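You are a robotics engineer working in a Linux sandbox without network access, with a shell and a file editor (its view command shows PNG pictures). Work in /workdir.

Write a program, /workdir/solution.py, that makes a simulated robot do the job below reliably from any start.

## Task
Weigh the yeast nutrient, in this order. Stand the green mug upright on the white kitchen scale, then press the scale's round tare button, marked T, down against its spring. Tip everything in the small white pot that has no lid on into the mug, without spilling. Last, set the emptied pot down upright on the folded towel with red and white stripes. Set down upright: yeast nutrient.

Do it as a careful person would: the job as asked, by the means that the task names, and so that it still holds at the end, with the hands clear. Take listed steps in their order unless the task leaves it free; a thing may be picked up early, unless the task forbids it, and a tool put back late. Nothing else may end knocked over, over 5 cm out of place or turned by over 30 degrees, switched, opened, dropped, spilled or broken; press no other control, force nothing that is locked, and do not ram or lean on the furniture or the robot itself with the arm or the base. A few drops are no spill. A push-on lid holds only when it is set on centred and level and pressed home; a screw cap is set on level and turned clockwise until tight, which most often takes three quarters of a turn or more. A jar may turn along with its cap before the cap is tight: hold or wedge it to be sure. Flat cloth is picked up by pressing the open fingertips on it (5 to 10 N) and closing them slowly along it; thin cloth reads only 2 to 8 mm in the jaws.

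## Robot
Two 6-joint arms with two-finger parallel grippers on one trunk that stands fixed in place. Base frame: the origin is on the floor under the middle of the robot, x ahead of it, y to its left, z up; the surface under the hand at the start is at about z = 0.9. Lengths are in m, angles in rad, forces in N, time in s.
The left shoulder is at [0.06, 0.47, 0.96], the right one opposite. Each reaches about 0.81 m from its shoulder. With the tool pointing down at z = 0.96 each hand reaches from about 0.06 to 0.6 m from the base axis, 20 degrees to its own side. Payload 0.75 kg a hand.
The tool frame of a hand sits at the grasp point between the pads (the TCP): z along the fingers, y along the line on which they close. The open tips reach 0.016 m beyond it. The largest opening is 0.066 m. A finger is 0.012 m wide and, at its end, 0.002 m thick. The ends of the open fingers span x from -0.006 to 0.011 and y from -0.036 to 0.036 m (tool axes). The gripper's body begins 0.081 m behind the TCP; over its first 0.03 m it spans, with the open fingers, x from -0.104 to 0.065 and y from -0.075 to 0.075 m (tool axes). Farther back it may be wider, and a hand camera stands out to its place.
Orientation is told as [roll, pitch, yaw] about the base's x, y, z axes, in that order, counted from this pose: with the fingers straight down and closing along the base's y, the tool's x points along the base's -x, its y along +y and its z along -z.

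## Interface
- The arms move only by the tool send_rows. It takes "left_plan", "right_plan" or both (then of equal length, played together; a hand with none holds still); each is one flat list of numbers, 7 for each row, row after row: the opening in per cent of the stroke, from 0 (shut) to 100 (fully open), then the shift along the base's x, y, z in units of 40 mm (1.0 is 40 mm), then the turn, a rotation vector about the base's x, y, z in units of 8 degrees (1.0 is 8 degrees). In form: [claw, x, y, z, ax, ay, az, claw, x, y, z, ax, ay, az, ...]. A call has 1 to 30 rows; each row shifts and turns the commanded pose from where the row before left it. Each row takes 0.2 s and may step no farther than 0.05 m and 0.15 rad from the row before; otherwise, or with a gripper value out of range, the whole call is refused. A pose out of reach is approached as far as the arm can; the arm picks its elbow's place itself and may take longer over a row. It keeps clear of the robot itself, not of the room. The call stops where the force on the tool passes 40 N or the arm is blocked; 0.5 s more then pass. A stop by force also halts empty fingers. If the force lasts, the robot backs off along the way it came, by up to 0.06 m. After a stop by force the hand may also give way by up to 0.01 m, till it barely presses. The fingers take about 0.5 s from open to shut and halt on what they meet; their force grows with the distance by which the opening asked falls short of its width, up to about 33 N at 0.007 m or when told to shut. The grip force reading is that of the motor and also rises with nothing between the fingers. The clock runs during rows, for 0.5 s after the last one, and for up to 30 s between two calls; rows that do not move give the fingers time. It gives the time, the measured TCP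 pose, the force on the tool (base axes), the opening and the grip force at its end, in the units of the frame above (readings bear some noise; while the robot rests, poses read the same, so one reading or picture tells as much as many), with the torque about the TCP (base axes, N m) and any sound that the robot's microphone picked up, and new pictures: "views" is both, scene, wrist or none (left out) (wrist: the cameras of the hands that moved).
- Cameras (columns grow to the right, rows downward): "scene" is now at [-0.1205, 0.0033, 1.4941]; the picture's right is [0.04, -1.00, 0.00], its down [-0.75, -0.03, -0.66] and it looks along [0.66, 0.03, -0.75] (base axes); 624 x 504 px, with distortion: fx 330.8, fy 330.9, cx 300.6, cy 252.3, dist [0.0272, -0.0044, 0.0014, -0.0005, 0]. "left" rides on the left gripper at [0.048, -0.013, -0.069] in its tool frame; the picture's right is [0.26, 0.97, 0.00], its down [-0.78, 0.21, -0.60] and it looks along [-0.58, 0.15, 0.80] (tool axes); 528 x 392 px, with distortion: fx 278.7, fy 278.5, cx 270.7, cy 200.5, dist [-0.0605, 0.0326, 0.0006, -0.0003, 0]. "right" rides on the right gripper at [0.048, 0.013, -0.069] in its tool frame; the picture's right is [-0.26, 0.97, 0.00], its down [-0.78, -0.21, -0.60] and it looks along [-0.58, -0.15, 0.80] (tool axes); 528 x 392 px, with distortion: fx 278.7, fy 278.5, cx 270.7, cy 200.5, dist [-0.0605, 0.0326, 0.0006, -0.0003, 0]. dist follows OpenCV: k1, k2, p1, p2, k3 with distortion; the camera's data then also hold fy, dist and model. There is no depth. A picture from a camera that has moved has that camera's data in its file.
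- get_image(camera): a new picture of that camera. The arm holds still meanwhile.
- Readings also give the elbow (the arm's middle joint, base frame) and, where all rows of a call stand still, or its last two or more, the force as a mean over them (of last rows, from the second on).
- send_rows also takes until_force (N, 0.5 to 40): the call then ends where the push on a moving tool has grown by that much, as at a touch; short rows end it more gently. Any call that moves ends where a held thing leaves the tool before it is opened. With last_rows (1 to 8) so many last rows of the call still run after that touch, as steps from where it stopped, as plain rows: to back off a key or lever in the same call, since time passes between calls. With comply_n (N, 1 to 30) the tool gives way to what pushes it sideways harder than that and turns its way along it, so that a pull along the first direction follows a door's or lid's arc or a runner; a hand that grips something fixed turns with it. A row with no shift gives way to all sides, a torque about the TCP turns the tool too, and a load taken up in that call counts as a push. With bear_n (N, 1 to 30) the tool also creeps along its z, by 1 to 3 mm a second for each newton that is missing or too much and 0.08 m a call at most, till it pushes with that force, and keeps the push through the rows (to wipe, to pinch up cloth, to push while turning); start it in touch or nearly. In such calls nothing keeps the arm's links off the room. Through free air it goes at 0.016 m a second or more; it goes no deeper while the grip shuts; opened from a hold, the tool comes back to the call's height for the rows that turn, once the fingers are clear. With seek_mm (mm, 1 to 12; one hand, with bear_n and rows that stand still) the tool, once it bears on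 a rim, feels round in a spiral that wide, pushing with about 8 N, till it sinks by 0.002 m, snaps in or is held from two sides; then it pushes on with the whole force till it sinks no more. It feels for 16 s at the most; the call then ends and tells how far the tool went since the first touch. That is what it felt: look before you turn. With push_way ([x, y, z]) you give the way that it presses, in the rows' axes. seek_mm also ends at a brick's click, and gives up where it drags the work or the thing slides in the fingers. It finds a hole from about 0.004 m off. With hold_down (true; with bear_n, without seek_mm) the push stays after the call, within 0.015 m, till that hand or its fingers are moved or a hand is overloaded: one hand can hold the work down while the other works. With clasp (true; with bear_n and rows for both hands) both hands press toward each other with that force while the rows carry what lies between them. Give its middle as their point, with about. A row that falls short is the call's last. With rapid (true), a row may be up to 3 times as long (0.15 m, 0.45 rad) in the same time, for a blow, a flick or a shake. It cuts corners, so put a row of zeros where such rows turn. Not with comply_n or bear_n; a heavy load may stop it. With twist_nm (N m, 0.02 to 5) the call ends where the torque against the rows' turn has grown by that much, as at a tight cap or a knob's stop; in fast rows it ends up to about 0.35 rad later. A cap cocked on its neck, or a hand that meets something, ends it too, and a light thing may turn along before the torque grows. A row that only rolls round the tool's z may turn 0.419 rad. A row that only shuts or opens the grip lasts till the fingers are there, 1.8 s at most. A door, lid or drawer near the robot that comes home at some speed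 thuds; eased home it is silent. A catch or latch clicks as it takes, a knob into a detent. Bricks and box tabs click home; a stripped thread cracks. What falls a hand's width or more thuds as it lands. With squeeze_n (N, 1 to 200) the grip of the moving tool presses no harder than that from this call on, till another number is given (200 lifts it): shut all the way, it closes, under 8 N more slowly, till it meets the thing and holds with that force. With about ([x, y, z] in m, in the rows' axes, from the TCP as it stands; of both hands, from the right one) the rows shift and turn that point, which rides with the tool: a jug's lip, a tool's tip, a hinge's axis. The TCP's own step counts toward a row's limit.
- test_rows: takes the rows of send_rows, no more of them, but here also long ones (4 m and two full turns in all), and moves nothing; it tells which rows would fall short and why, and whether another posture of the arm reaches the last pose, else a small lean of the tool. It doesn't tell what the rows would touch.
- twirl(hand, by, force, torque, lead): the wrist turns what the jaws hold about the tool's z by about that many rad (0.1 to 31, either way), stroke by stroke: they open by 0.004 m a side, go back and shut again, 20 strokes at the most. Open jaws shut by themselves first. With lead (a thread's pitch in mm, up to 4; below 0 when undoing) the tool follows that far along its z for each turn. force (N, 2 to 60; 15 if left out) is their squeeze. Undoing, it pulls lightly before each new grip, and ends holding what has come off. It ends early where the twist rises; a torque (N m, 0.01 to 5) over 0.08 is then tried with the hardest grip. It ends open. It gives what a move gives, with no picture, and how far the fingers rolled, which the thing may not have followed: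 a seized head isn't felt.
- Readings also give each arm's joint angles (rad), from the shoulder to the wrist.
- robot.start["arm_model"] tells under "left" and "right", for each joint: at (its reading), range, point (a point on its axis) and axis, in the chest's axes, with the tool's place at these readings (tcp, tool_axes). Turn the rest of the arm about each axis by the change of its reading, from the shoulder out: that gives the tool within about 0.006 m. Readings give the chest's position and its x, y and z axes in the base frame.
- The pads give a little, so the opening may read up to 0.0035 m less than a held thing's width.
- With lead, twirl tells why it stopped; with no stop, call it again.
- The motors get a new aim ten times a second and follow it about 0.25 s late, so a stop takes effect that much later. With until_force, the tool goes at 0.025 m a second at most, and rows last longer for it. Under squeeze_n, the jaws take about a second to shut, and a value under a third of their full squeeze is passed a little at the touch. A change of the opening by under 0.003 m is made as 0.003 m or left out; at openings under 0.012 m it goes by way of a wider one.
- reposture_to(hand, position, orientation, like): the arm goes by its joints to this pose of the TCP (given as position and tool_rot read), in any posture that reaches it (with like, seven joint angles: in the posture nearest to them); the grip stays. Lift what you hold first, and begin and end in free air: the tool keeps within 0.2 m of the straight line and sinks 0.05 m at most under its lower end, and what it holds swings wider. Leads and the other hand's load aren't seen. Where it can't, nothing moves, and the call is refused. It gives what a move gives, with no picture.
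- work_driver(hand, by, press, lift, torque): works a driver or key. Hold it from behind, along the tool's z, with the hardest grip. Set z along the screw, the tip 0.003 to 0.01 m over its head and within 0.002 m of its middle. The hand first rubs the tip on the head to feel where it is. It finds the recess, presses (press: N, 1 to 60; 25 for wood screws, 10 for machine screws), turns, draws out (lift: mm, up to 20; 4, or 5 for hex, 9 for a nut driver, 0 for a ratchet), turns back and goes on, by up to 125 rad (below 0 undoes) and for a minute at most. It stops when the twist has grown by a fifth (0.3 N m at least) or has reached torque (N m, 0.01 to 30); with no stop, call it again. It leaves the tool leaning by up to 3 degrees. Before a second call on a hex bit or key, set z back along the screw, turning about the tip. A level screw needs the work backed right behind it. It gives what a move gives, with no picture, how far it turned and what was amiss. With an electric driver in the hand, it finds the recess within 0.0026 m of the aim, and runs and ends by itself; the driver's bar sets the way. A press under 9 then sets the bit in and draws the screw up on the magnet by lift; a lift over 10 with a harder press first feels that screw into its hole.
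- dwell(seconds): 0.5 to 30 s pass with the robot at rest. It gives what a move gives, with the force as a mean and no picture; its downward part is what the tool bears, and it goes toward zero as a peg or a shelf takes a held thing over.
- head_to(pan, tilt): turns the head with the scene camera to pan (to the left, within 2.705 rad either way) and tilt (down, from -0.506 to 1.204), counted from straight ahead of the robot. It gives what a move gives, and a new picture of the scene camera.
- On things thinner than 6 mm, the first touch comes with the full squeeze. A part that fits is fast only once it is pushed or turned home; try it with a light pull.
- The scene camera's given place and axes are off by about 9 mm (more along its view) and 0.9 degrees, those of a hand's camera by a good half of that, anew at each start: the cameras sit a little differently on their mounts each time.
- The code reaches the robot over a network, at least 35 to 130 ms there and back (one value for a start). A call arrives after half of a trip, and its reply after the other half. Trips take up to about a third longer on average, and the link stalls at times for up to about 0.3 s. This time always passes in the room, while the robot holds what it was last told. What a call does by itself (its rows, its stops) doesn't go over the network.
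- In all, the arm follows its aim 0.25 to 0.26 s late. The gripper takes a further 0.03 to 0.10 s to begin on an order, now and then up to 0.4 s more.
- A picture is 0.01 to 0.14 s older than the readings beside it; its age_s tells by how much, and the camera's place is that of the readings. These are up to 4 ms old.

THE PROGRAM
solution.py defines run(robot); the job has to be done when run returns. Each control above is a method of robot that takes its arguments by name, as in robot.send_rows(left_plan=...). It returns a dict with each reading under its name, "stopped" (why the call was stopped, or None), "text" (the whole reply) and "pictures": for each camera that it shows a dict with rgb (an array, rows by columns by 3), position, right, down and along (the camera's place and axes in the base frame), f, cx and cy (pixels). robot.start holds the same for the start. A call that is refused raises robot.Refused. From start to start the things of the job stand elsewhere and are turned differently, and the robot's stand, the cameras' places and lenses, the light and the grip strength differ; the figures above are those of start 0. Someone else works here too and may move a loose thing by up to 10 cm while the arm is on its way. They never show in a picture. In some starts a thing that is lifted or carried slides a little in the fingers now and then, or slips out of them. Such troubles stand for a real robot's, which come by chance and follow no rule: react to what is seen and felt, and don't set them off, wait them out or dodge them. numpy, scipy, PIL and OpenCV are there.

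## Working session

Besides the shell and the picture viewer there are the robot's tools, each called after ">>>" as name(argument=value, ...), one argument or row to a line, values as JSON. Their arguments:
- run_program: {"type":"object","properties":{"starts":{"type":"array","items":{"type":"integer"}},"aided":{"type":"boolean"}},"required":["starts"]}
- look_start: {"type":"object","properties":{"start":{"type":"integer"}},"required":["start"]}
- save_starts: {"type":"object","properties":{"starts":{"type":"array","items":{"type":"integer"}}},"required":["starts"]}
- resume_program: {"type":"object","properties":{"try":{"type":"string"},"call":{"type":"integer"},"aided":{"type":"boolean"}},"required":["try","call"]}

Start 0 reads:
time: 0.0
left_position: [0.3003, 0.4698, 1.1579]
left_tool_rot: [0.002, 0.009, 0.002]
left_force: [-0.4, 0.2, 0.3]
left_ft_torque: [0.0, -0.05, 0.0]
left_grip_width: 0.0659
left_grip_force: 0.0
left_joint angles: [0.002, -0.337, 0.0, 1.587, -0.002, 1.901, 0.002]
left_elbow: [0.0171, 0.47, 1.2631]
right_position: [0.3003, -0.47, 1.1586]
right_tool_rot: [-0.002, 0.005, -0.003]
right_force: [0.1, 0.5, 0.5]
right_ft_torque: [-0.01, -0.03, -0.03]
right_grip_width: 0.0659
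right_grip_force: 0.0
right_joint angles: [0.0, -0.337, 0.0, 1.583, -0.002, 1.901, 0.002]
right_elbow: [0.0172, -0.4699, 1.263]
chest position: [0.0, -0.0001, 0.96]
chest axes: [[1.0, 0.0, 0.0], [0.0, 1.0, 0.0], [0.0, 0.0, 1.0]]
head pan, tilt: [0.038, 0.852]
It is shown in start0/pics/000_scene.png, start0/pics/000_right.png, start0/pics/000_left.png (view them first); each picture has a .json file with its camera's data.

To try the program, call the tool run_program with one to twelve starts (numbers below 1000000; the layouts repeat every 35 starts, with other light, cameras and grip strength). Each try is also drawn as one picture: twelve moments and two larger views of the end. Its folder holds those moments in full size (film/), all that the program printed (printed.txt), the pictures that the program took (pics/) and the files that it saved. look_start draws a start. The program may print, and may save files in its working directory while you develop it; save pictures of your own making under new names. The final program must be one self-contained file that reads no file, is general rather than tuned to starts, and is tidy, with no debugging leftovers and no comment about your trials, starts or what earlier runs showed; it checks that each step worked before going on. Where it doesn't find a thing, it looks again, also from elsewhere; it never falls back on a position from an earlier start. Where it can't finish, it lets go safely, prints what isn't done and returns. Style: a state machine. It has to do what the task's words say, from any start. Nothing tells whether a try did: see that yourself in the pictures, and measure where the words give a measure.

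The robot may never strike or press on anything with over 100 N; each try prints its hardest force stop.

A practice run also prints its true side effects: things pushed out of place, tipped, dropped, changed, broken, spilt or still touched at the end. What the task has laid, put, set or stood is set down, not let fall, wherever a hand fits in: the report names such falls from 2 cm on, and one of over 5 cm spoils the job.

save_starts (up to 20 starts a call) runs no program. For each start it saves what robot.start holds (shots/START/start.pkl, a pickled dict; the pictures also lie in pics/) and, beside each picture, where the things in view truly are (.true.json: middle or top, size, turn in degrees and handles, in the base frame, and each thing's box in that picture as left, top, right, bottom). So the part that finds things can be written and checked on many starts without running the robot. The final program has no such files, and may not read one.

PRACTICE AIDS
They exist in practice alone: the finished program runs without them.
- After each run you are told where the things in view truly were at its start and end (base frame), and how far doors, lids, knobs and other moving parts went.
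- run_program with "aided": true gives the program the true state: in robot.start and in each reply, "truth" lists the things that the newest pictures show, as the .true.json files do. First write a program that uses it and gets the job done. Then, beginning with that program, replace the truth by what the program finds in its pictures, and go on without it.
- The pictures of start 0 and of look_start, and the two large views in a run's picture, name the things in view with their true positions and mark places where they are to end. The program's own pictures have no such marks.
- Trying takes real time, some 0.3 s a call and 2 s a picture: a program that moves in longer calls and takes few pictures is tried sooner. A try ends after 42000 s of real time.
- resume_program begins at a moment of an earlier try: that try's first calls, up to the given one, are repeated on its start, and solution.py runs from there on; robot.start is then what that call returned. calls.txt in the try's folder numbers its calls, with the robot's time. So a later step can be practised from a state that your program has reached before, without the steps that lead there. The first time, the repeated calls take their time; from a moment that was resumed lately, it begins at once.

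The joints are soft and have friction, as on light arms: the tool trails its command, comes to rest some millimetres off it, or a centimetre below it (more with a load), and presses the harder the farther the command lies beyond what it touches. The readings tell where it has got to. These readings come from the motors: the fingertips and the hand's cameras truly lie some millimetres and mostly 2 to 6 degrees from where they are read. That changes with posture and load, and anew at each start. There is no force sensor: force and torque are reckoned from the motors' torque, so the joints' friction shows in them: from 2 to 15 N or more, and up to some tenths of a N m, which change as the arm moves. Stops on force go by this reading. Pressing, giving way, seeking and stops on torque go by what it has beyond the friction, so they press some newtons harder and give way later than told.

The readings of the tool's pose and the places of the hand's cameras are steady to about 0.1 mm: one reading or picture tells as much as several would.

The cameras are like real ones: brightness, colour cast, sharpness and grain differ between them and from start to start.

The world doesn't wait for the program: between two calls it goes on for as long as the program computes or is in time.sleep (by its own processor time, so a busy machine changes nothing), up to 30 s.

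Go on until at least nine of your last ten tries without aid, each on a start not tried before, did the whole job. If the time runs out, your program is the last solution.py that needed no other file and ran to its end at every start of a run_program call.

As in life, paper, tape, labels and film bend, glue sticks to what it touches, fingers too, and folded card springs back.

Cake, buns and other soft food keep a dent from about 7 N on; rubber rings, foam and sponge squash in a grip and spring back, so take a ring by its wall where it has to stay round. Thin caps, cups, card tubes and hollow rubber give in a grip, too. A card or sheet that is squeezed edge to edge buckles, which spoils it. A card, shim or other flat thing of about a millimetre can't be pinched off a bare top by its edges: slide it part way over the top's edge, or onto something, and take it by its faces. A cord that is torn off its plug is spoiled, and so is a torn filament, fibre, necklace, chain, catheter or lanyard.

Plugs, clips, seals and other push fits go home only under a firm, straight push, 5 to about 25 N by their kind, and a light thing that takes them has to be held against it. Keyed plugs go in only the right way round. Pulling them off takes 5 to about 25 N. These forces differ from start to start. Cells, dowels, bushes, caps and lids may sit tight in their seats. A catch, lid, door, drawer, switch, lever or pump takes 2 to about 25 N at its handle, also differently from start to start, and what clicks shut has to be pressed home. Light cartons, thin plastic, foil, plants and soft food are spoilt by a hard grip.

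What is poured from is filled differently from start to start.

```bash
cd /workdir; ls -laR . | head -50; nproc; free -g; python3 -V; cat start0/pics/*.json
```

```text
.:
total 16
drwxr-xr-x  4 agent agent 4096 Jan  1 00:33 .
drwxr-xr-x 22 root  root  4096 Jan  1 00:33 ..
drwxr-xr-x  2 agent agent 4096 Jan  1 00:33 pics
drwxr-xr-x  3 agent agent 4096 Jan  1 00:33 start0

./pics:
total 8
drwxr-xr-x 2 agent agent 4096 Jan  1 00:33 .
drwxr-xr-x 4 agent agent 4096 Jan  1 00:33 ..

./start0:
total 12
drwxr-xr-x 3 agent agent 4096 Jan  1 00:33 .
drwxr-xr-x 4 agent agent 4096 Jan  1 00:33 ..
drwxr-xr-x 2 agent agent 4096 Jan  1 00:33 pics

./start0/pics:
total 1176
drwxr-xr-x 2 agent agent   4096 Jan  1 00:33 .
drwxr-xr-x 3 agent agent   4096 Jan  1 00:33 ..
-rw-r--r-- 1 agent agent    276 Jan  1  1970 000_left.json
-rw-r--r-- 1 agent agent 309754 Jan  1  1970 000_left.png
-rw-r--r-- 1 agent agent    280 Jan  1  1970 000_right.json
-rw-r--r-- 1 agent agent 345401 Jan  1  1970 000_right.png
-rw-r--r-- 1 agent agent    277 Jan  1  1970 000_scene.json
-rw-r--r-- 1 agent agent 521981 Jan  1  1970 000_scene.png
2
               total        used        free      shared  buff/cache   available
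Mem:               3           0           3           0           0           3
Swap:              0           0           0
Python 3.13.15
{"position": [0.2527, 0.4565, 1.2278], "right": [-0.2575, 0.9663, 0.0021], "down": [0.7797, 0.2065, 0.591], "along": [0.5707, 0.1539, -0.8066], "f": 278.7, "cx": 270.7, "cy": 200.5, "fy": 278.5, "dist": [-0.0605, 0.0326, 0.0006, -0.0003, 0], "model": "radial", "age_s": 0.025}{"position": [0.2532, -0.4567, 1.2281], "right": [0.2584, 0.9661, -0.0031], "down": [0.7782, -0.2064, 0.5931], "along": [0.5723, -0.1556, -0.8051], "f": 278.7, "cx": 270.7, "cy": 200.5, "fy": 278.5, "dist": [-0.0605, 0.0326, 0.0006, -0.0003, 0], "model": "radial", "age_s": 0.026}{"position": [-0.1205, 0.0033, 1.4941], "right": [0.0382, -0.9993, 0.0], "down": [-0.7515, -0.0288, -0.6591], "along": [0.6587, 0.0252, -0.752], "f": 330.8, "cx": 300.6, "cy": 252.3, "fy": 330.9, "dist": [0.0272, -0.0044, 0.0014, -0.0005, 0], "model": "radial", "age_s": 0.045}
```

View /workdir/start0/pics/000_scene.png

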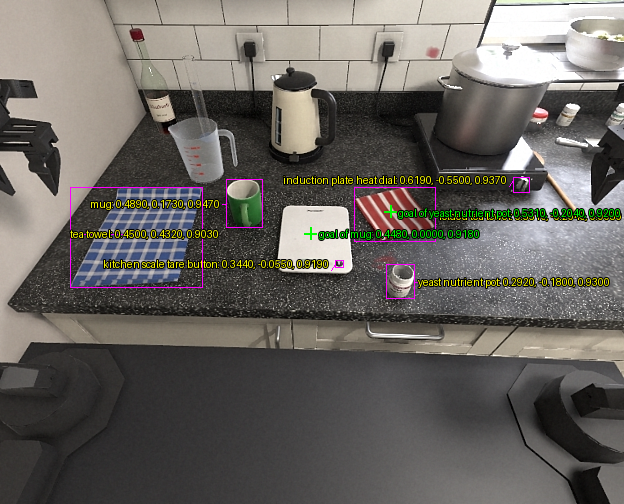

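View /workdir/start0/pics/000_left.png

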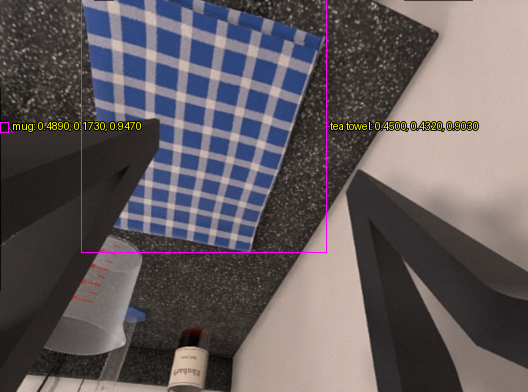

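View /workdir/start0/pics/000_right.png

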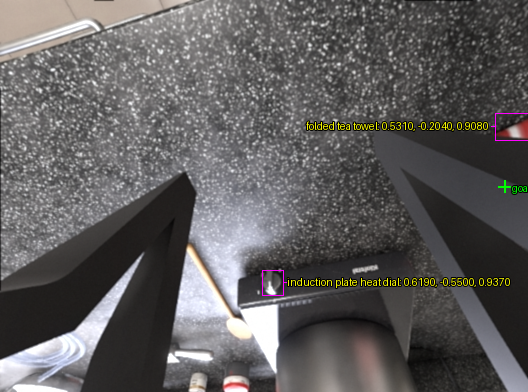

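>>> save_starts(
  starts=[0,1,2,3,4,5,6,7,8,9,10,11,12,13,14,15,16,17,18,19],
)

```text
shots/0: start.pkl, pics/000_scene.true.json, pics/000_right.true.json, pics/000_left.true.json
shots/1: start.pkl, pics/000_scene.true.json, pics/000_right.true.json, pics/000_left.true.json
shots/2: start.pkl, pics/000_scene.true.json, pics/000_right.true.json, pics/000_left.true.json
shots/3: start.pkl, pics/000_scene.true.json, pics/000_right.true.json, pics/000_left.true.json
shots/4: start.pkl, pics/000_scene.true.json, pics/000_right.true.json, pics/000_left.true.json
shots/5: start.pkl, pics/000_scene.true.json, pics/000_right.true.json, pics/000_left.true.json
shots/6: start.pkl, pics/000_scene.true.json, pics/000_right.true.json, pics/000_left.true.json
shots/7: start.pkl, pics/000_scene.true.json, pics/000_right.true.json, pics/000_left.true.json
shots/8: start.pkl, pics/000_scene.true.json, pics/000_right.true.json, pics/000_left.true.json
shots/9: start.pkl, pics/000_scene.true.json, pics/000_right.true.json, pics/000_left.true.json
shots/10: start.pkl, pics/000_scene.true.json, pics/000_right.true.json, pics/000_left.true.json
shots/11: start.pkl, pics/000_scene.true.json, pics/000_right.true.json, pics/000_left.true.json
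shots/12: start.pkl, pics/000_scene.true.json, pics/000_right.true.json, pics/000_left.true.json
shots/13: start.pkl, pics/000_scene.true.json, pics/000_right.true.json, pics/000_left.true.json
shots/14: start.pkl, pics/000_scene.true.json, pics/000_right.true.json, pics/000_left.true.json
shots/15: start.pkl, pics/000_scene.true.json, pics/000_right.true.json, pics/000_left.true.json
shots/16: start.pkl, pics/000_scene.true.json, pics/000_right.true.json, pics/000_left.true.json
shots/17: start.pkl, pics/000_scene.true.json, pics/000_right.true.json, pics/000_left.true.json
shots/18: start.pkl, pics/000_scene.true.json, pics/000_right.true.json, pics/000_left.true.json
shots/19: start.pkl, pics/000_scene.true.json, pics/000_right.true.json, pics/000_left.true.json
```

>>> save_starts(
  starts=[20,21,22,23,24,25,26,27,28,29,30,31,32,33,34,35,36,37,38,39],
)

```text
shots/20: start.pkl, pics/000_scene.true.json, pics/000_right.true.json, pics/000_left.true.json
shots/21: start.pkl, pics/000_scene.true.json, pics/000_right.true.json, pics/000_left.true.json
shots/22: start.pkl, pics/000_scene.true.json, pics/000_right.true.json, pics/000_left.true.json
shots/23: start.pkl, pics/000_scene.true.json, pics/000_right.true.json, pics/000_left.true.json
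shots/24: start.pkl, pics/000_scene.true.json, pics/000_right.true.json, pics/000_left.true.json
shots/25: start.pkl, pics/000_scene.true.json, pics/000_right.true.json, pics/000_left.true.json
shots/26: start.pkl, pics/000_scene.true.json, pics/000_right.true.json, pics/000_left.true.json
shots/27: start.pkl, pics/000_scene.true.json, pics/000_right.true.json, pics/000_left.true.json
shots/28: start.pkl, pics/000_scene.true.json, pics/000_right.true.json, pics/000_left.true.json
shots/29: start.pkl, pics/000_scene.true.json, pics/000_right.true.json, pics/000_left.true.json
shots/30: start.pkl, pics/000_scene.true.json, pics/000_right.true.json, pics/000_left.true.json
shots/31: start.pkl, pics/000_scene.true.json, pics/000_right.true.json, pics/000_left.true.json
shots/32: start.pkl, pics/000_scene.true.json, pics/000_right.true.json, pics/000_left.true.json
shots/33: start.pkl, pics/000_scene.true.json, pics/000_right.true.json, pics/000_left.true.json
shots/34: start.pkl, pics/000_scene.true.json, pics/000_right.true.json, pics/000_left.true.json
shots/35: start.pkl, pics/000_scene.true.json, pics/000_right.true.json, pics/000_left.true.json
shots/36: start.pkl, pics/000_scene.true.json, pics/000_right.true.json, pics/000_left.true.json
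shots/37: start.pkl, pics/000_scene.true.json, pics/000_right.true.json, pics/000_left.true.json
shots/38: start.pkl, pics/000_scene.true.json, pics/000_right.true.json, pics/000_left.true.json
shots/39: start.pkl, pics/000_scene.true.json, pics/000_right.true.json, pics/000_left.true.json
```

```bash
cd /workdir; ls shots/0 shots/0/pics; cat shots/0/pics/000_scene.true.json; python3 -c "
import pickle
d=pickle.load(open('shots/0/start.pkl','rb'))
for k,v in d.items():
    if k=='pictures':
        for c,p in v.items():
            print(c,{kk:(vv if kk!='rgb' else vv.shape) for kk,vv in p.items()})
    else: print(k,':',v)
"
```

```text
shots/0:
pics
start.pkl

shots/0/pics:
000_left.json
000_left.png
000_left.true.json
000_right.json
000_right.png
000_right.true.json
000_scene.json
000_scene.png
000_scene.true.json
{"time_s": 0.0, "things": [{"name": "mug", "centre": [0.489, 0.173, 0.947], "size": [0.116, 0.078, 0.095], "yaw": -172.0, "tilt": 0, "foot_top_z": [0.9, 0.995], "handles": [[0.436, 0.165, 0.955]], "box": [226, 179, 262, 227]}, {"name": "kitchen scale pan", "top": [0.448, 0.0, 0.918], "size": [0.146, 0.14], "yaw": -90.0}, {"name": "kitchen scale tare button", "centre": [0.344, -0.055, 0.919], "handles": [[0.344, -0.055, 0.921]], "moves": "slides", "axis": [0.0, 0.0, -1.0], "now": -0.0, "shut_open": [0.0, 0.002], "box": [335, 260, 343, 267]}, {"name": "yeast nutrient pot", "centre": [0.292, -0.18, 0.93], "size": [0.048, 0.048, 0.06], "yaw": -114.0, "tilt": 0, "foot_top_z": [0.9, 0.96], "box": [386, 264, 414, 298]}, {"name": "folded tea towel", "centre": [0.531, -0.204, 0.908], "size": [0.158, 0.164, 0.017], "yaw": 109.0, "tilt": 0, "foot_top_z": [0.899, 0.917], "box": [354, 187, 435, 241]}, {"name": "tea towel", "centre": [0.45, 0.432, 0.903], "corners": [[0.623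, 0.326, 0.901], [0.606, 0.553, 0.902], [0.275, 0.534, 0.901], [0.297, 0.304, 0.901]], "top_z": 0.916, "own_corners": [[0.275, 0.534, 0.901], [0.278, 0.529, 0.903], [0.284, 0.531, 0.904], [0.289, 0.531, 0.906]], "lies_open": 0.26, "box": [70, 187, 202, 287]}, {"name": "induction plate heat dial", "centre": [0.619, -0.55, 0.937], "handles": [[0.62, -0.55, 0.937]], "moves": "turns", "axis": [-0.98, 0.0, 0.22], "pivot": [0.629, -0.55, 0.934], "now": 210.0, "shut_open": [210.0, 0.0], "box": [513, 177, 529, 192]}]}stopped : None
text : time: 0.0
left_position: [0.3003, 0.4698, 1.1579]
left_tool_rot: [0.002, 0.009, 0.002]
left_force: [-0.4, 0.2, 0.3]
left_ft_torque: [0.0, -0.05, 0.0]
left_grip_width: 0.0659
left_grip_force: 0.0
left_joint angles: [0.002, -0.337, 0.0, 1.587, -0.002, 1.901, 0.002]
left_elbow: [0.0171, 0.47, 1.2631]
right_position: [0.3003, -0.47, 1.1586]
right_tool_rot: [-0.002, 0.005, -0.003]
right_force: [0.1, 0.5, 0.5]
right_ft_torque: [-0.01, -0.03, -0.03]
right_grip_width: 0.0659
right_grip_force: 0.0
right_joint angles: [0.0, -0.337, 0.0, 1.583, -0.002, 1.901, 0.002]
right_elbow: [0.0172, -0.4699, 1.263]
chest position: [0.0, -0.0001, 0.96]
chest axes: [[1.0, 0.0, 0.0], [0.0, 1.0, 0.0], [0.0, 0.0, 1.0]]
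head pan, tilt: [0.038, 0.852]
time : 0.0
left_position : [0.3003, 0.4698, 1.1579]
left_tool_rot : [0.002, 0.009, 0.002]
left_force : [-0.4, 0.2, 0.3]
left_ft_torque : [0.0, -0.05, 0.0]
left_grip_width : 0.0659
left_grip_force : 0.0
left_joint angles : [0.002, -0.337, 0.0, 1.587, -0.002, 1.901, 0.002]
left_elbow : [0.0171, 0.47, 1.2631]
right_position : [0.3003, -0.47, 1.1586]
right_tool_rot : [-0.002, 0.005, -0.003]
right_force : [0.1, 0.5, 0.5]
right_ft_torque : [-0.01, -0.03, -0.03]
right_grip_width : 0.0659
right_grip_force : 0.0
right_joint angles : [0.0, -0.337, 0.0, 1.583, -0.002, 1.901, 0.002]
right_elbow : [0.0172, -0.4699, 1.263]
chest position : [0.0, -0.0001, 0.96]
chest axes : [[1.0, 0.0, 0.0], [0.0, 1.0, 0.0], [0.0, 0.0, 1.0]]
head pan, tilt : [0.038, 0.852]
scene {'position': array([-0.1205,  0.0033,  1.4941]), 'right': array([ 0.0382, -0.9993,  0.    ]), 'down': array([-0.7515, -0.0288, -0.6591]), 'along': array([ 0.6587,  0.0252, -0.752 ]), 'f': 330.8, 'cx': 300.6, 'cy': 252.3, 'fy': 330.9, 'dist': array([ 0.0272, -0.0044,  0.0014, -0.0005,  0.    ]), 'model': 'radial', 'age_s': 0.045, 'rgb': (504, 624, 3)}
right {'position': array([ 0.2532, -0.4567,  1.2281]), 'right': array([ 0.2584,  0.9661, -0.0031]), 'down': array([ 0.7782, -0.2064,  0.5931]), 'along': array([ 0.5723, -0.1556, -0.8051]), 'f': 278.7, 'cx': 270.7, 'cy': 200.5, 'fy': 278.5, 'dist': array([-0.0605,  0.0326,  0.0006, -0.0003,  0.    ]), 'model': 'radial', 'age_s': 0.026, 'rgb': (392, 528, 3)}
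left {'position': array([0.2527, 0.4565, 1.2278]), 'right': array([-0.2575,  0.9663,  0.0021]), 'down': array([0.7797, 0.2065, 0.591 ]), 'along': array([ 0.5707,  0.1539, -0.8066]), 'f': 278.7, 'cx': 270.7, 'cy': 200.5, 'fy': 278.5, 'dist': array([-0.0605,  0.0326,  0.0006, -0.0003,  0.    ]), 'model': 'radial', 'age_s': 0.025, 'rgb': (392, 528, 3)}
arm_model : {'left': {'at': [0.00209, -0.33598, 0.0, 1.58581, -0.00105, 1.90084, 0.00227], 'range': [[-3.05433, 3.05433], [-1.81514, 1.22173], [0.0, 0.0], [0.03491, 3.10669], [-3.05433, 3.05433], [-1.8326, 2.19911], [-3.05433, 3.05433]], 'point': [[0.06, 0.47, -0.0481], [0.06, 0.47, 0.0], [0.06, 0.47, 0.0], [0.0173, 0.4701, 0.3029], [0.2071, 0.4697, 0.366], [0.302, 0.4695, 0.3975], [0.301, 0.4696, 0.2928]], 'axis': [[0.0, 0.0, -1.0], [0.0021, 1.0, 0.0], [0.0, 0.0, 0.0], [0.0021, 1.0, 0.0], [-0.9489, 0.002, -0.3155], [0.0018, 1.0, 0.001], [0.009, -0.001, 1.0]], 'slides': [False, False, False, False, False, False, False], 'tcp': [0.3002, 0.4697, 0.1978], 'tool_axes': [[-1.0, -0.0012, 0.0082], [-0.0012, 1.0, 0.001], [-0.0082, 0.001, -1.0]]}, 'right': {'at': [0.00017, -0.33667, 0.0, 1.58371, -0.00105, 1.90084, 0.00209], 'range': [[-3.05433, 3.05433], [-1.81514, 1.22173], [0.0, 0.0], [0.03491, 3.10669], [-3.05433, 3.05433], [-1.8326, 2.19911], [-3.05433, 3.05433]], 'point': [[0.06, -0.47, -0.048], [0.06, -0.47, 0.0], [0.06, -0.47, 0.0], [0.0171, -0.47, 0.3028], [0.2067, -0.47, 0.3665], [0.3015, -0.47, 0.3983], [0.3009, -0.4701, 0.2935]], 'axis': [[0.0, 0.0, 1.0], [-0.0001, 1.0, 0.0], [0.0, 0.0, 0.0], [-0.0001, 1.0, 0.0], [0.948, 0.0001, 0.3181], [0.0002, 1.0, -0.001], [-0.0063, -0.001, -1.0]], 'slides': [False, False, False, False, False, False, False], 'tcp': [0.3003, -0.4702, 0.1985], 'tool_axes': [[-1.0, 0.0031, 0.0055], [0.0031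, 1.0, -0.001], [-0.0055, -0.001, -1.0]]}}
```

```bash
cd /workdir; mkdir -p dev; cat > dev/sheet.py <<'E'
import pickle,sys,cv2,numpy as np
def sheet(ids,name,cols=3):
    ims=[]
    for i in ids:
        d=pickle.load(open(f'shots/{i}/start.pkl','rb'))
        im=d['pictures']['scene']['rgb'][:380].copy()
        cv2.putText(im,str(i),(5,25),0,0.9,(255,255,0),2)
        ims.append(im)
    while len(ims)%cols: ims.append(np.zeros_like(ims[0]))
    S=np.vstack([np.hstack(ims[k:k+cols]) for k in range(0,len(ims),cols)])
    cv2.imwrite(name,S[:,:,::-1])
for k in range(4):
    sheet(range(9*k,9*k+9),f'dev/sheet{k}.png')
E
python3 dev/sheet.py
python3 -c "
import json,pickle
for i in range(40):
    t=json.load(open(f'shots/{i}/pics/000_scene.true.json'))['things']
    d=pickle.load(open(f'shots/{i}/start.pkl','rb'))
    D={x['name']:x for x in t}
    m=D.get('mug',{});p=D.get('yeast nutrient pot',{});s=D.get('kitchen scale pan',{});b=D.get('kitchen scale tare button',{});w=D.get('folded tea towel',{})
    print(i,'mug',m.get('centre'),m.get('size'),m.get('yaw'),'| pot',p.get('centre'),p.get('size'),'| pan',s.get('top'),s.get('size'),s.get('yaw'),'| btn',b.get('centre'),'| tw',w.get('centre'),w.get('size'),w.get('yaw'))
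    ex=[n for n in D if n not in ('mug','yeast nutrient pot','kitchen scale pan','kitchen scale tare button','folded tea towel')]
    print('    ',ex,d['left_position'],d['right_position'],d['chest position'],d['head pan, tilt'])
"
```

```text
0 mug [0.489, 0.173, 0.947] [0.116, 0.078, 0.095] -172.0 | pot [0.292, -0.18, 0.93] [0.048, 0.048, 0.06] | pan [0.448, 0.0, 0.918] [0.146, 0.14] -90.0 | btn [0.344, -0.055, 0.919] | tw [0.531, -0.204, 0.908] [0.158, 0.164, 0.017] 109.0
     ['tea towel', 'induction plate heat dial'] [0.3003, 0.4698, 1.1579] [0.3003, -0.47, 1.1586] [0.0, -0.0001, 0.96] [0.038, 0.852]
1 mug [0.382, 0.174, 0.947] [0.116, 0.078, 0.095] -53.0 | pot [0.267, -0.096, 0.93] [0.048, 0.048, 0.06] | pan [0.448, 0.0, 0.918] [0.146, 0.14] -90.0 | btn [0.344, -0.055, 0.919] | tw [0.467, -0.215, 0.908] [0.158, 0.164, 0.017] 16.0
     ['tea towel', 'induction plate heat dial'] [0.3003, 0.4698, 1.1578] [0.3004, -0.4702, 1.1579] [-0.0, -0.0001, 0.9599] [-0.066, 0.929]
2 mug [0.552, 0.223, 0.947] [0.116, 0.078, 0.095] -44.0 | pot [0.324, -0.021, 0.93] [0.048, 0.048, 0.06] | pan [0.498, 0.05, 0.918] [0.146, 0.14] -90.0 | btn [0.394, -0.005, 0.919] | tw [0.524, -0.204, 0.908] [0.158, 0.164, 0.017] -175.0
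     ['tea towel', 'induction plate heat dial'] [0.3002, 0.4699, 1.1579] [0.3007, -0.4702, 1.1586] [0.0, -0.0001, 0.9599] [0.066, 0.742]
3 mug [0.513, 0.166, 0.947] [0.116, 0.078, 0.095] -144.0 | pot [0.315, -0.206, 0.93] [0.048, 0.048, 0.06] | pan [0.448, 0.0, 0.918] [0.146, 0.14] -90.0 | btn [0.344, -0.055, 0.919] | tw [0.54, -0.21, 0.908] [0.158, 0.164, 0.017] -90.0
     ['tea towel', 'induction plate heat dial'] [0.3004, 0.4702, 1.158] [0.3004, -0.4705, 1.1583] [0.0, -0.0001, 0.9599] [-0.077, 0.668]
4 mug [0.44, 0.21, 0.947] [0.116, 0.078, 0.095] -157.0 | pot [0.283, -0.111, 0.93] [0.048, 0.048, 0.06] | pan [0.448, 0.05, 0.918] [0.146, 0.14] -90.0 | btn [0.344, -0.005, 0.919] | tw [0.474, -0.287, 0.908] [0.158, 0.164, 0.017] 86.0
     ['tea towel', 'induction plate heat dial'] [0.3001, 0.4703, 1.1581] [0.3009, -0.4701, 1.1584] [0.0002, 0.0001, 0.9601] [-0.023, 0.822]
5 mug [0.378, 0.162, 0.947] [0.116, 0.078, 0.095] 88.0 | pot [0.281, -0.098, 0.93] [0.048, 0.048, 0.06] | pan [0.448, 0.0, 0.918] [0.146, 0.14] -90.0 | btn [0.344, -0.055, 0.919] | tw [0.501, -0.31, 0.908] [0.158, 0.164, 0.017] 152.0
     ['tea towel', 'induction plate heat dial'] [0.3004, 0.4698, 1.1577] [0.3007, -0.4701, 1.1579] [-0.0002, 0.0001, 0.9602] [-0.089, 0.661]
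6 mug [0.475, 0.229, 0.947] [0.116, 0.078, 0.095] -167.0 | pot [0.263, -0.084, 0.93] [0.048, 0.048, 0.06] | pan [0.448, 0.05, 0.918] [0.146, 0.14] -90.0 | btn [0.344, -0.005, 0.919] | tw [0.54, -0.16, 0.908] [0.158, 0.164, 0.017] -90.0
     ['tea towel', 'induction plate heat dial'] [0.3001, 0.4704, 1.1583] [0.3006, -0.47, 1.1586] [-0.0001, -0.0, 0.96] [-0.009, 0.74]
7 mug [0.41, 0.278, 0.947] [0.116, 0.078, 0.095] 86.0 | pot [0.314, -0.172, 0.93] [0.048, 0.048, 0.06] | pan [0.448, 0.1, 0.918] [0.146, 0.14] -90.0 | btn [0.344, 0.045, 0.919] | tw [0.485, -0.217, 0.908] [0.158, 0.164, 0.017] 72.0
     ['tea towel', 'induction plate heat dial', 'measuring jug'] [0.3005, 0.4698, 1.1577] [0.3, -0.47, 1.1585] [-0.0001, -0.0001, 0.9598] [0.086, 0.74]
8 mug [0.365, 0.191, 0.947] [0.116, 0.078, 0.095] 145.0 | pot [0.249, -0.125, 0.93] [0.048, 0.048, 0.06] | pan [0.448, 0.0, 0.918] [0.146, 0.14] -90.0 | btn [0.344, -0.055, 0.919] | tw [0.511, -0.239, 0.908] [0.158, 0.164, 0.017] -180.0
     ['tea towel', 'induction plate heat dial'] [0.3006, 0.4703, 1.158] [0.3001, -0.4695, 1.1587] [0.0, -0.0001, 0.96] [-0.161, 0.969]
9 mug [0.404, 0.217, 0.947] [0.116, 0.078, 0.095] -35.0 | pot [0.31, -0.14, 0.93] [0.048, 0.048, 0.06] | pan [0.448, 0.0, 0.918] [0.146, 0.14] -90.0 | btn [0.344, -0.055, 0.919] | tw [0.54, -0.21, 0.908] [0.158, 0.164, 0.017] -90.0
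     ['tea towel', 'induction plate heat dial'] [0.3006, 0.4704, 1.1581] [0.3007, -0.4696, 1.158] [0.0001, 0.0, 0.96] [-0.059, 0.768]
10 mug [0.5, 0.299, 0.947] [0.116, 0.078, 0.095] 81.0 | pot [0.333, -0.178, 0.93] [0.048, 0.048, 0.06] | pan [0.448, 0.1, 0.918] [0.146, 0.14] -90.0 | btn [0.344, 0.045, 0.919] | tw [0.504, -0.149, 0.908] [0.158, 0.164, 0.017] -154.0
     ['tea towel', 'induction plate heat dial', 'measuring jug'] [0.3001, 0.4697, 1.158] [0.3004, -0.4698, 1.1579] [0.0001, -0.0002, 0.9602] [0.171, 0.763]
11 mug [0.53, 0.163, 0.947] [0.116, 0.078, 0.095] -98.0 | pot [0.374, -0.259, 0.93] [0.048, 0.048, 0.06] | pan [0.448, 0.0, 0.918] [0.146, 0.14] -90.0 | btn [0.344, -0.055, 0.919] | tw [0.54, -0.21, 0.908] [0.158, 0.164, 0.017] -90.0
     ['tea towel', 'induction plate heat dial'] [0.3004, 0.4705, 1.1584] [0.3004, -0.4698, 1.1581] [-0.0, -0.0, 0.9597] [-0.005, 0.534]
12 mug [0.578, 0.162, 0.947] [0.116, 0.078, 0.095] -79.0 | pot [0.359, -0.189, 0.93] [0.048, 0.048, 0.06] | pan [0.548, 0.0, 0.918] [0.146, 0.14] -90.0 | btn [0.444, -0.055, 0.919] | tw [0.576, -0.266, 0.908] [0.158, 0.164, 0.017] -26.0
     ['tea towel'] [0.3008, 0.4702, 1.158] [0.3006, -0.4696, 1.1583] [0.0, -0.0001, 0.9601] [0.024, 0.799]
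13 mug [0.603, 0.188, 0.947] [0.116, 0.078, 0.095] -41.0 | pot [0.401, -0.251, 0.93] [0.048, 0.048, 0.06] | pan [0.548, 0.0, 0.918] [0.146, 0.14] -90.0 | btn [0.444, -0.055, 0.919] | tw [0.591, -0.248, 0.908] [0.158, 0.164, 0.017] -76.0
     ['tea towel'] [0.3001, 0.4697, 1.1584] [0.3003, -0.47, 1.158] [0.0002, 0.0, 0.9601] [-0.211, 0.723]
14 mug [0.402, 0.192, 0.947] [0.116, 0.078, 0.095] -75.0 | pot [0.361, -0.182, 0.93] [0.048, 0.048, 0.06] | pan [0.448, 0.0, 0.918] [0.146, 0.14] -90.0 | btn [0.344, -0.055, 0.919] | tw [0.54, -0.21, 0.908] [0.158, 0.164, 0.017] -90.0
     ['tea towel', 'induction plate heat dial'] [0.3004, 0.4704, 1.1575] [0.3008, -0.4706, 1.158] [0.0, 0.0001, 0.96] [0.007, 0.967]
15 mug [0.475, 0.277, 0.947] [0.116, 0.078, 0.095] -144.0 | pot [0.294, -0.183, 0.93] [0.048, 0.048, 0.06] | pan [0.448, 0.05, 0.918] [0.146, 0.14] -90.0 | btn [0.344, -0.005, 0.919] | tw [0.54, -0.16, 0.908] [0.158, 0.164, 0.017] -90.0
     ['tea towel', 'induction plate heat dial'] [0.3004, 0.4701, 1.158] [0.3002, -0.4696, 1.1585] [-0.0001, 0.0, 0.9601] [0.077, 0.929]
16 mug [0.368, 0.246, 0.947] [0.116, 0.078, 0.095] 179.0 | pot [0.328, -0.197, 0.93] [0.048, 0.048, 0.06] | pan [0.448, 0.1, 0.918] [0.146, 0.14] -90.0 | btn [0.344, 0.045, 0.919] | tw [0.489, -0.169, 0.908] [0.158, 0.164, 0.017] -166.0
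     ['tea towel', 'induction plate heat dial', 'measuring jug'] [0.3002, 0.4698, 1.1579] [0.3007, -0.4699, 1.1581] [-0.0, -0.0, 0.96] [-0.003, 0.707]
17 mug [0.479, 0.167, 0.947] [0.116, 0.078, 0.095] -149.0 | pot [0.4, -0.203, 0.93] [0.048, 0.048, 0.06] | pan [0.498, 0.0, 0.918] [0.146, 0.14] -90.0 | btn [0.394, -0.055, 0.919] | tw [0.608, -0.206, 0.908] [0.158, 0.164, 0.017] -4.0
     ['tea towel', 'induction plate heat dial'] [0.3004, 0.4697, 1.1578] [0.3003, -0.4705, 1.1582] [0.0001, 0.0001, 0.9601] [-0.066, 0.86]
18 mug [0.53, 0.27, 0.947] [0.116, 0.078, 0.095] 118.0 | pot [0.308, -0.025, 0.93] [0.048, 0.048, 0.06] | pan [0.498, 0.05, 0.918] [0.146, 0.14] -90.0 | btn [0.394, -0.005, 0.919] | tw [0.477, -0.175, 0.908] [0.158, 0.164, 0.017] -162.0
     ['tea towel', 'induction plate heat dial'] [0.3002, 0.4697, 1.1581] [0.3006, -0.4696, 1.1586] [-0.0001, -0.0001, 0.96] [0.112, 0.674]
19 mug [0.399, 0.218, 0.947] [0.116, 0.078, 0.095] 32.0 | pot [0.383, -0.29, 0.93] [0.048, 0.048, 0.06] | pan [0.448, 0.0, 0.918] [0.146, 0.14] -90.0 | btn [0.344, -0.055, 0.919] | tw [0.54, -0.21, 0.908] [0.158, 0.164, 0.017] -90.0
     ['tea towel', 'induction plate heat dial'] [0.3004, 0.4696, 1.1583] [0.3006, -0.4696, 1.1585] [0.0001, 0.0001, 0.96] [-0.082, 0.668]
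20 mug [0.474, 0.203, 0.947] [0.116, 0.078, 0.095] 29.0 | pot [0.472, -0.188, 0.93] [0.048, 0.048, 0.06] | pan [0.548, 0.0, 0.918] [0.146, 0.14] -90.0 | btn [0.444, -0.055, 0.919] | tw [0.657, -0.209, 0.908] [0.158, 0.164, 0.017] 71.0
     ['tea towel'] [0.3003, 0.47, 1.1584] [0.3002, -0.4703, 1.1584] [0.0, 0.0001, 0.96] [-0.152, 0.84]
21 mug [0.529, 0.207, 0.947] [0.116, 0.078, 0.095] -120.0 | pot [0.358, -0.19, 0.93] [0.048, 0.048, 0.06] | pan [0.548, 0.0, 0.918] [0.146, 0.14] -90.0 | btn [0.444, -0.055, 0.919] | tw [0.567, -0.236, 0.908] [0.158, 0.164, 0.017] -32.0
     ['tea towel'] [0.3004, 0.4697, 1.1585] [0.3003, -0.4698, 1.1587] [0.0001, 0.0001, 0.9601] [-0.063, 0.606]
22 mug [0.531, 0.205, 0.947] [0.116, 0.078, 0.095] -7.0 | pot [0.457, -0.303, 0.93] [0.048, 0.048, 0.06] | pan [0.548, 0.0, 0.918] [0.146, 0.14] -90.0 | btn [0.444, -0.055, 0.919] | tw [0.653, -0.203, 0.908] [0.158, 0.164, 0.017] -103.0
     ['tea towel'] [0.3005, 0.4702, 1.1581] [0.3002, -0.4705, 1.1584] [-0.0002, 0.0001, 0.9598] [-0.075, 0.874]
23 mug [0.578, 0.244, 0.947] [0.116, 0.078, 0.095] -107.0 | pot [0.389, -0.127, 0.93] [0.048, 0.048, 0.06] | pan [0.498, 0.05, 0.918] [0.146, 0.14] -90.0 | btn [0.394, -0.005, 0.919] | tw [0.595, -0.157, 0.908] [0.158, 0.164, 0.017] -84.0
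     ['tea towel', 'induction plate heat dial'] [0.3005, 0.4705, 1.1578] [0.3007, -0.4706, 1.1588] [-0.0001, 0.0001, 0.96] [-0.054, 0.642]
24 mug [0.522, 0.22, 0.947] [0.116, 0.078, 0.095] 74.0 | pot [0.277, -0.112, 0.93] [0.048, 0.048, 0.06] | pan [0.448, 0.0, 0.918] [0.146, 0.14] -90.0 | btn [0.344, -0.055, 0.919] | tw [0.54, -0.21, 0.908] [0.158, 0.164, 0.017] -90.0
     ['tea towel', 'induction plate heat dial'] [0.3006, 0.4699, 1.1578] [0.3007, -0.4697, 1.1582] [-0.0, 0.0, 0.96] [0.005, 0.789]
25 mug [0.369, 0.183, 0.947] [0.116, 0.078, 0.095] 107.0 | pot [0.319, -0.244, 0.93] [0.048, 0.048, 0.06] | pan [0.448, 0.0, 0.918] [0.146, 0.14] -90.0 | btn [0.344, -0.055, 0.919] | tw [0.509, -0.241, 0.908] [0.158, 0.164, 0.017] -171.0
     ['tea towel', 'induction plate heat dial'] [0.3003, 0.4701, 1.158] [0.3004, -0.4699, 1.1584] [0.0001, 0.0002, 0.96] [0.019, 0.794]
26 mug [0.528, 0.267, 0.947] [0.116, 0.078, 0.095] 3.0 | pot [0.416, -0.239, 0.93] [0.048, 0.048, 0.06] | pan [0.498, 0.05, 0.918] [0.146, 0.14] -90.0 | btn [0.394, -0.005, 0.919] | tw [0.6, -0.155, 0.908] [0.158, 0.164, 0.017] -77.0
     ['tea towel', 'induction plate heat dial'] [0.2999, 0.4704, 1.1583] [0.3003, -0.4698, 1.1581] [0.0001, 0.0001, 0.96] [0.023, 0.656]
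27 mug [0.543, 0.221, 0.947] [0.116, 0.078, 0.095] -131.0 | pot [0.402, -0.215, 0.93] [0.048, 0.048, 0.06] | pan [0.498, 0.05, 0.918] [0.146, 0.14] -90.0 | btn [0.394, -0.005, 0.919] | tw [0.55, -0.215, 0.908] [0.158, 0.164, 0.017] -167.0
     ['tea towel', 'induction plate heat dial'] [0.3, 0.4698, 1.158] [0.3006, -0.4703, 1.1581] [0.0, 0.0001, 0.9599] [-0.072, 0.838]
28 mug [0.459, 0.209, 0.947] [0.116, 0.078, 0.095] -60.0 | pot [0.35, -0.133, 0.93] [0.048, 0.048, 0.06] | pan [0.448, 0.0, 0.918] [0.146, 0.14] -90.0 | btn [0.344, -0.055, 0.919] | tw [0.509, -0.295, 0.908] [0.158, 0.164, 0.017] 89.0
     ['tea towel', 'induction plate heat dial'] [0.3006, 0.4703, 1.1581] [0.3006, -0.4702, 1.1588] [0.0, 0.0001, 0.96] [-0.028, 0.705]
29 mug [0.4, 0.331, 0.947] [0.116, 0.078, 0.095] 178.0 | pot [0.319, -0.168, 0.93] [0.048, 0.048, 0.06] | pan [0.448, 0.1, 0.918] [0.146, 0.14] -90.0 | btn [0.344, 0.045, 0.919] | tw [0.495, -0.134, 0.908] [0.158, 0.164, 0.017] -166.0
     ['tea towel', 'induction plate heat dial', 'measuring jug'] [0.3006, 0.4702, 1.1579] [0.3008, -0.4701, 1.1581] [0.0001, -0.0001, 0.9599] [0.197, 0.958]
30 mug [0.527, 0.216, 0.947] [0.116, 0.078, 0.095] -58.0 | pot [0.352, -0.262, 0.93] [0.048, 0.048, 0.06] | pan [0.498, 0.0, 0.918] [0.146, 0.14] -90.0 | btn [0.394, -0.055, 0.919] | tw [0.535, -0.287, 0.908] [0.158, 0.164, 0.017] -100.0
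     ['tea towel', 'induction plate heat dial'] [0.3005, 0.4704, 1.1578] [0.3004, -0.4701, 1.158] [0.0001, -0.0001, 0.96] [-0.077, 0.777]
31 mug [0.515, 0.223, 0.947] [0.116, 0.078, 0.095] -169.0 | pot [0.437, -0.314, 0.93] [0.048, 0.048, 0.06] | pan [0.548, 0.0, 0.918] [0.146, 0.14] -90.0 | btn [0.444, -0.055, 0.919] | tw [0.605, -0.242, 0.908] [0.158, 0.164, 0.017] -180.0
     ['tea towel'] [0.3, 0.4703, 1.1584] [0.3004, -0.47, 1.1585] [-0.0, -0.0002, 0.9599] [-0.112, 0.88]
32 mug [0.503, 0.155, 0.947] [0.116, 0.078, 0.095] -5.0 | pot [0.327, -0.199, 0.93] [0.048, 0.048, 0.06] | pan [0.448, 0.0, 0.918] [0.146, 0.14] -90.0 | btn [0.344, -0.055, 0.919] | tw [0.514, -0.201, 0.908] [0.158, 0.164, 0.017] -1.0
     ['tea towel', 'induction plate heat dial'] [0.3005, 0.4704, 1.1583] [0.3002, -0.4698, 1.1584] [-0.0001, 0.0, 0.96] [0.112, 0.672]
33 mug [0.393, 0.32, 0.947] [0.116, 0.078, 0.095] -155.0 | pot [0.362, -0.137, 0.93] [0.048, 0.048, 0.06] | pan [0.448, 0.1, 0.918] [0.146, 0.14] -90.0 | btn [0.344, 0.045, 0.919] | tw [0.529, -0.108, 0.908] [0.158, 0.164, 0.017] 68.0
     ['tea towel', 'induction plate heat dial', 'measuring jug'] [0.3004, 0.47, 1.1583] [0.3005, -0.4701, 1.1588] [0.0, 0.0, 0.9601] [0.094, 0.658]
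34 mug [0.508, 0.278, 0.947] [0.116, 0.078, 0.095] -145.0 | pot [0.309, -0.19, 0.93] [0.048, 0.048, 0.06] | pan [0.498, 0.05, 0.918] [0.146, 0.14] -90.0 | btn [0.394, -0.005, 0.919] | tw [0.59, -0.16, 0.908] [0.158, 0.164, 0.017] -90.0
     ['tea towel', 'induction plate heat dial'] [0.3006, 0.47, 1.1583] [0.3005, -0.47, 1.1582] [0.0, 0.0003, 0.9601] [0.073, 0.731]
35 mug [0.489, 0.173, 0.947] [0.116, 0.078, 0.095] -172.0 | pot [0.292, -0.18, 0.93] [0.048, 0.048, 0.06] | pan [0.448, 0.0, 0.918] [0.146, 0.14] -90.0 | btn [0.344, -0.055, 0.919] | tw [0.531, -0.204, 0.908] [0.158, 0.164, 0.017] 109.0
     ['tea towel', 'induction plate heat dial'] [0.3002, 0.4698, 1.1577] [0.3002, -0.4702, 1.1586] [0.0001, -0.0001, 0.9601] [-0.131, 0.703]
36 mug [0.382, 0.174, 0.947] [0.116, 0.078, 0.095] -53.0 | pot [0.267, -0.096, 0.93] [0.048, 0.048, 0.06] | pan [0.448, 0.0, 0.918] [0.146, 0.14] -90.0 | btn [0.344, -0.055, 0.919] | tw [0.467, -0.215, 0.908] [0.158, 0.164, 0.017] 16.0
     ['tea towel', 'induction plate heat dial'] [0.3006, 0.4702, 1.1578] [0.3002, -0.47, 1.1582] [0.0, -0.0001, 0.9601] [-0.178, 0.709]
37 mug [0.552, 0.223, 0.947] [0.116, 0.078, 0.095] -44.0 | pot [0.324, -0.021, 0.93] [0.048, 0.048, 0.06] | pan [0.498, 0.05, 0.918] [0.146, 0.14] -90.0 | btn [0.394, -0.005, 0.919] | tw [0.524, -0.204, 0.908] [0.158, 0.164, 0.017] -175.0
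     ['tea towel', 'induction plate heat dial'] [0.3001, 0.47, 1.1582] [0.3006, -0.4702, 1.1586] [0.0001, -0.0002, 0.9601] [0.058, 0.705]
38 mug [0.513, 0.166, 0.947] [0.116, 0.078, 0.095] -144.0 | pot [0.315, -0.206, 0.93] [0.048, 0.048, 0.06] | pan [0.448, 0.0, 0.918] [0.146, 0.14] -90.0 | btn [0.344, -0.055, 0.919] | tw [0.54, -0.21, 0.908] [0.158, 0.164, 0.017] -90.0
     ['tea towel', 'induction plate heat dial'] [0.3003, 0.4704, 1.1578] [0.3002, -0.4704, 1.1582] [0.0, 0.0, 0.9599] [-0.031, 0.684]
39 mug [0.44, 0.21, 0.947] [0.116, 0.078, 0.095] -157.0 | pot [0.283, -0.111, 0.93] [0.048, 0.048, 0.06] | pan [0.448, 0.05, 0.918] [0.146, 0.14] -90.0 | btn [0.344, -0.005, 0.919] | tw [0.474, -0.287, 0.908] [0.158, 0.164, 0.017] 86.0
     ['tea towel', 'induction plate heat dial'] [0.3003, 0.4705, 1.1582] [0.3007, -0.4702, 1.1584] [-0.0001, 0.0001, 0.9602] [-0.113, 0.672]
```

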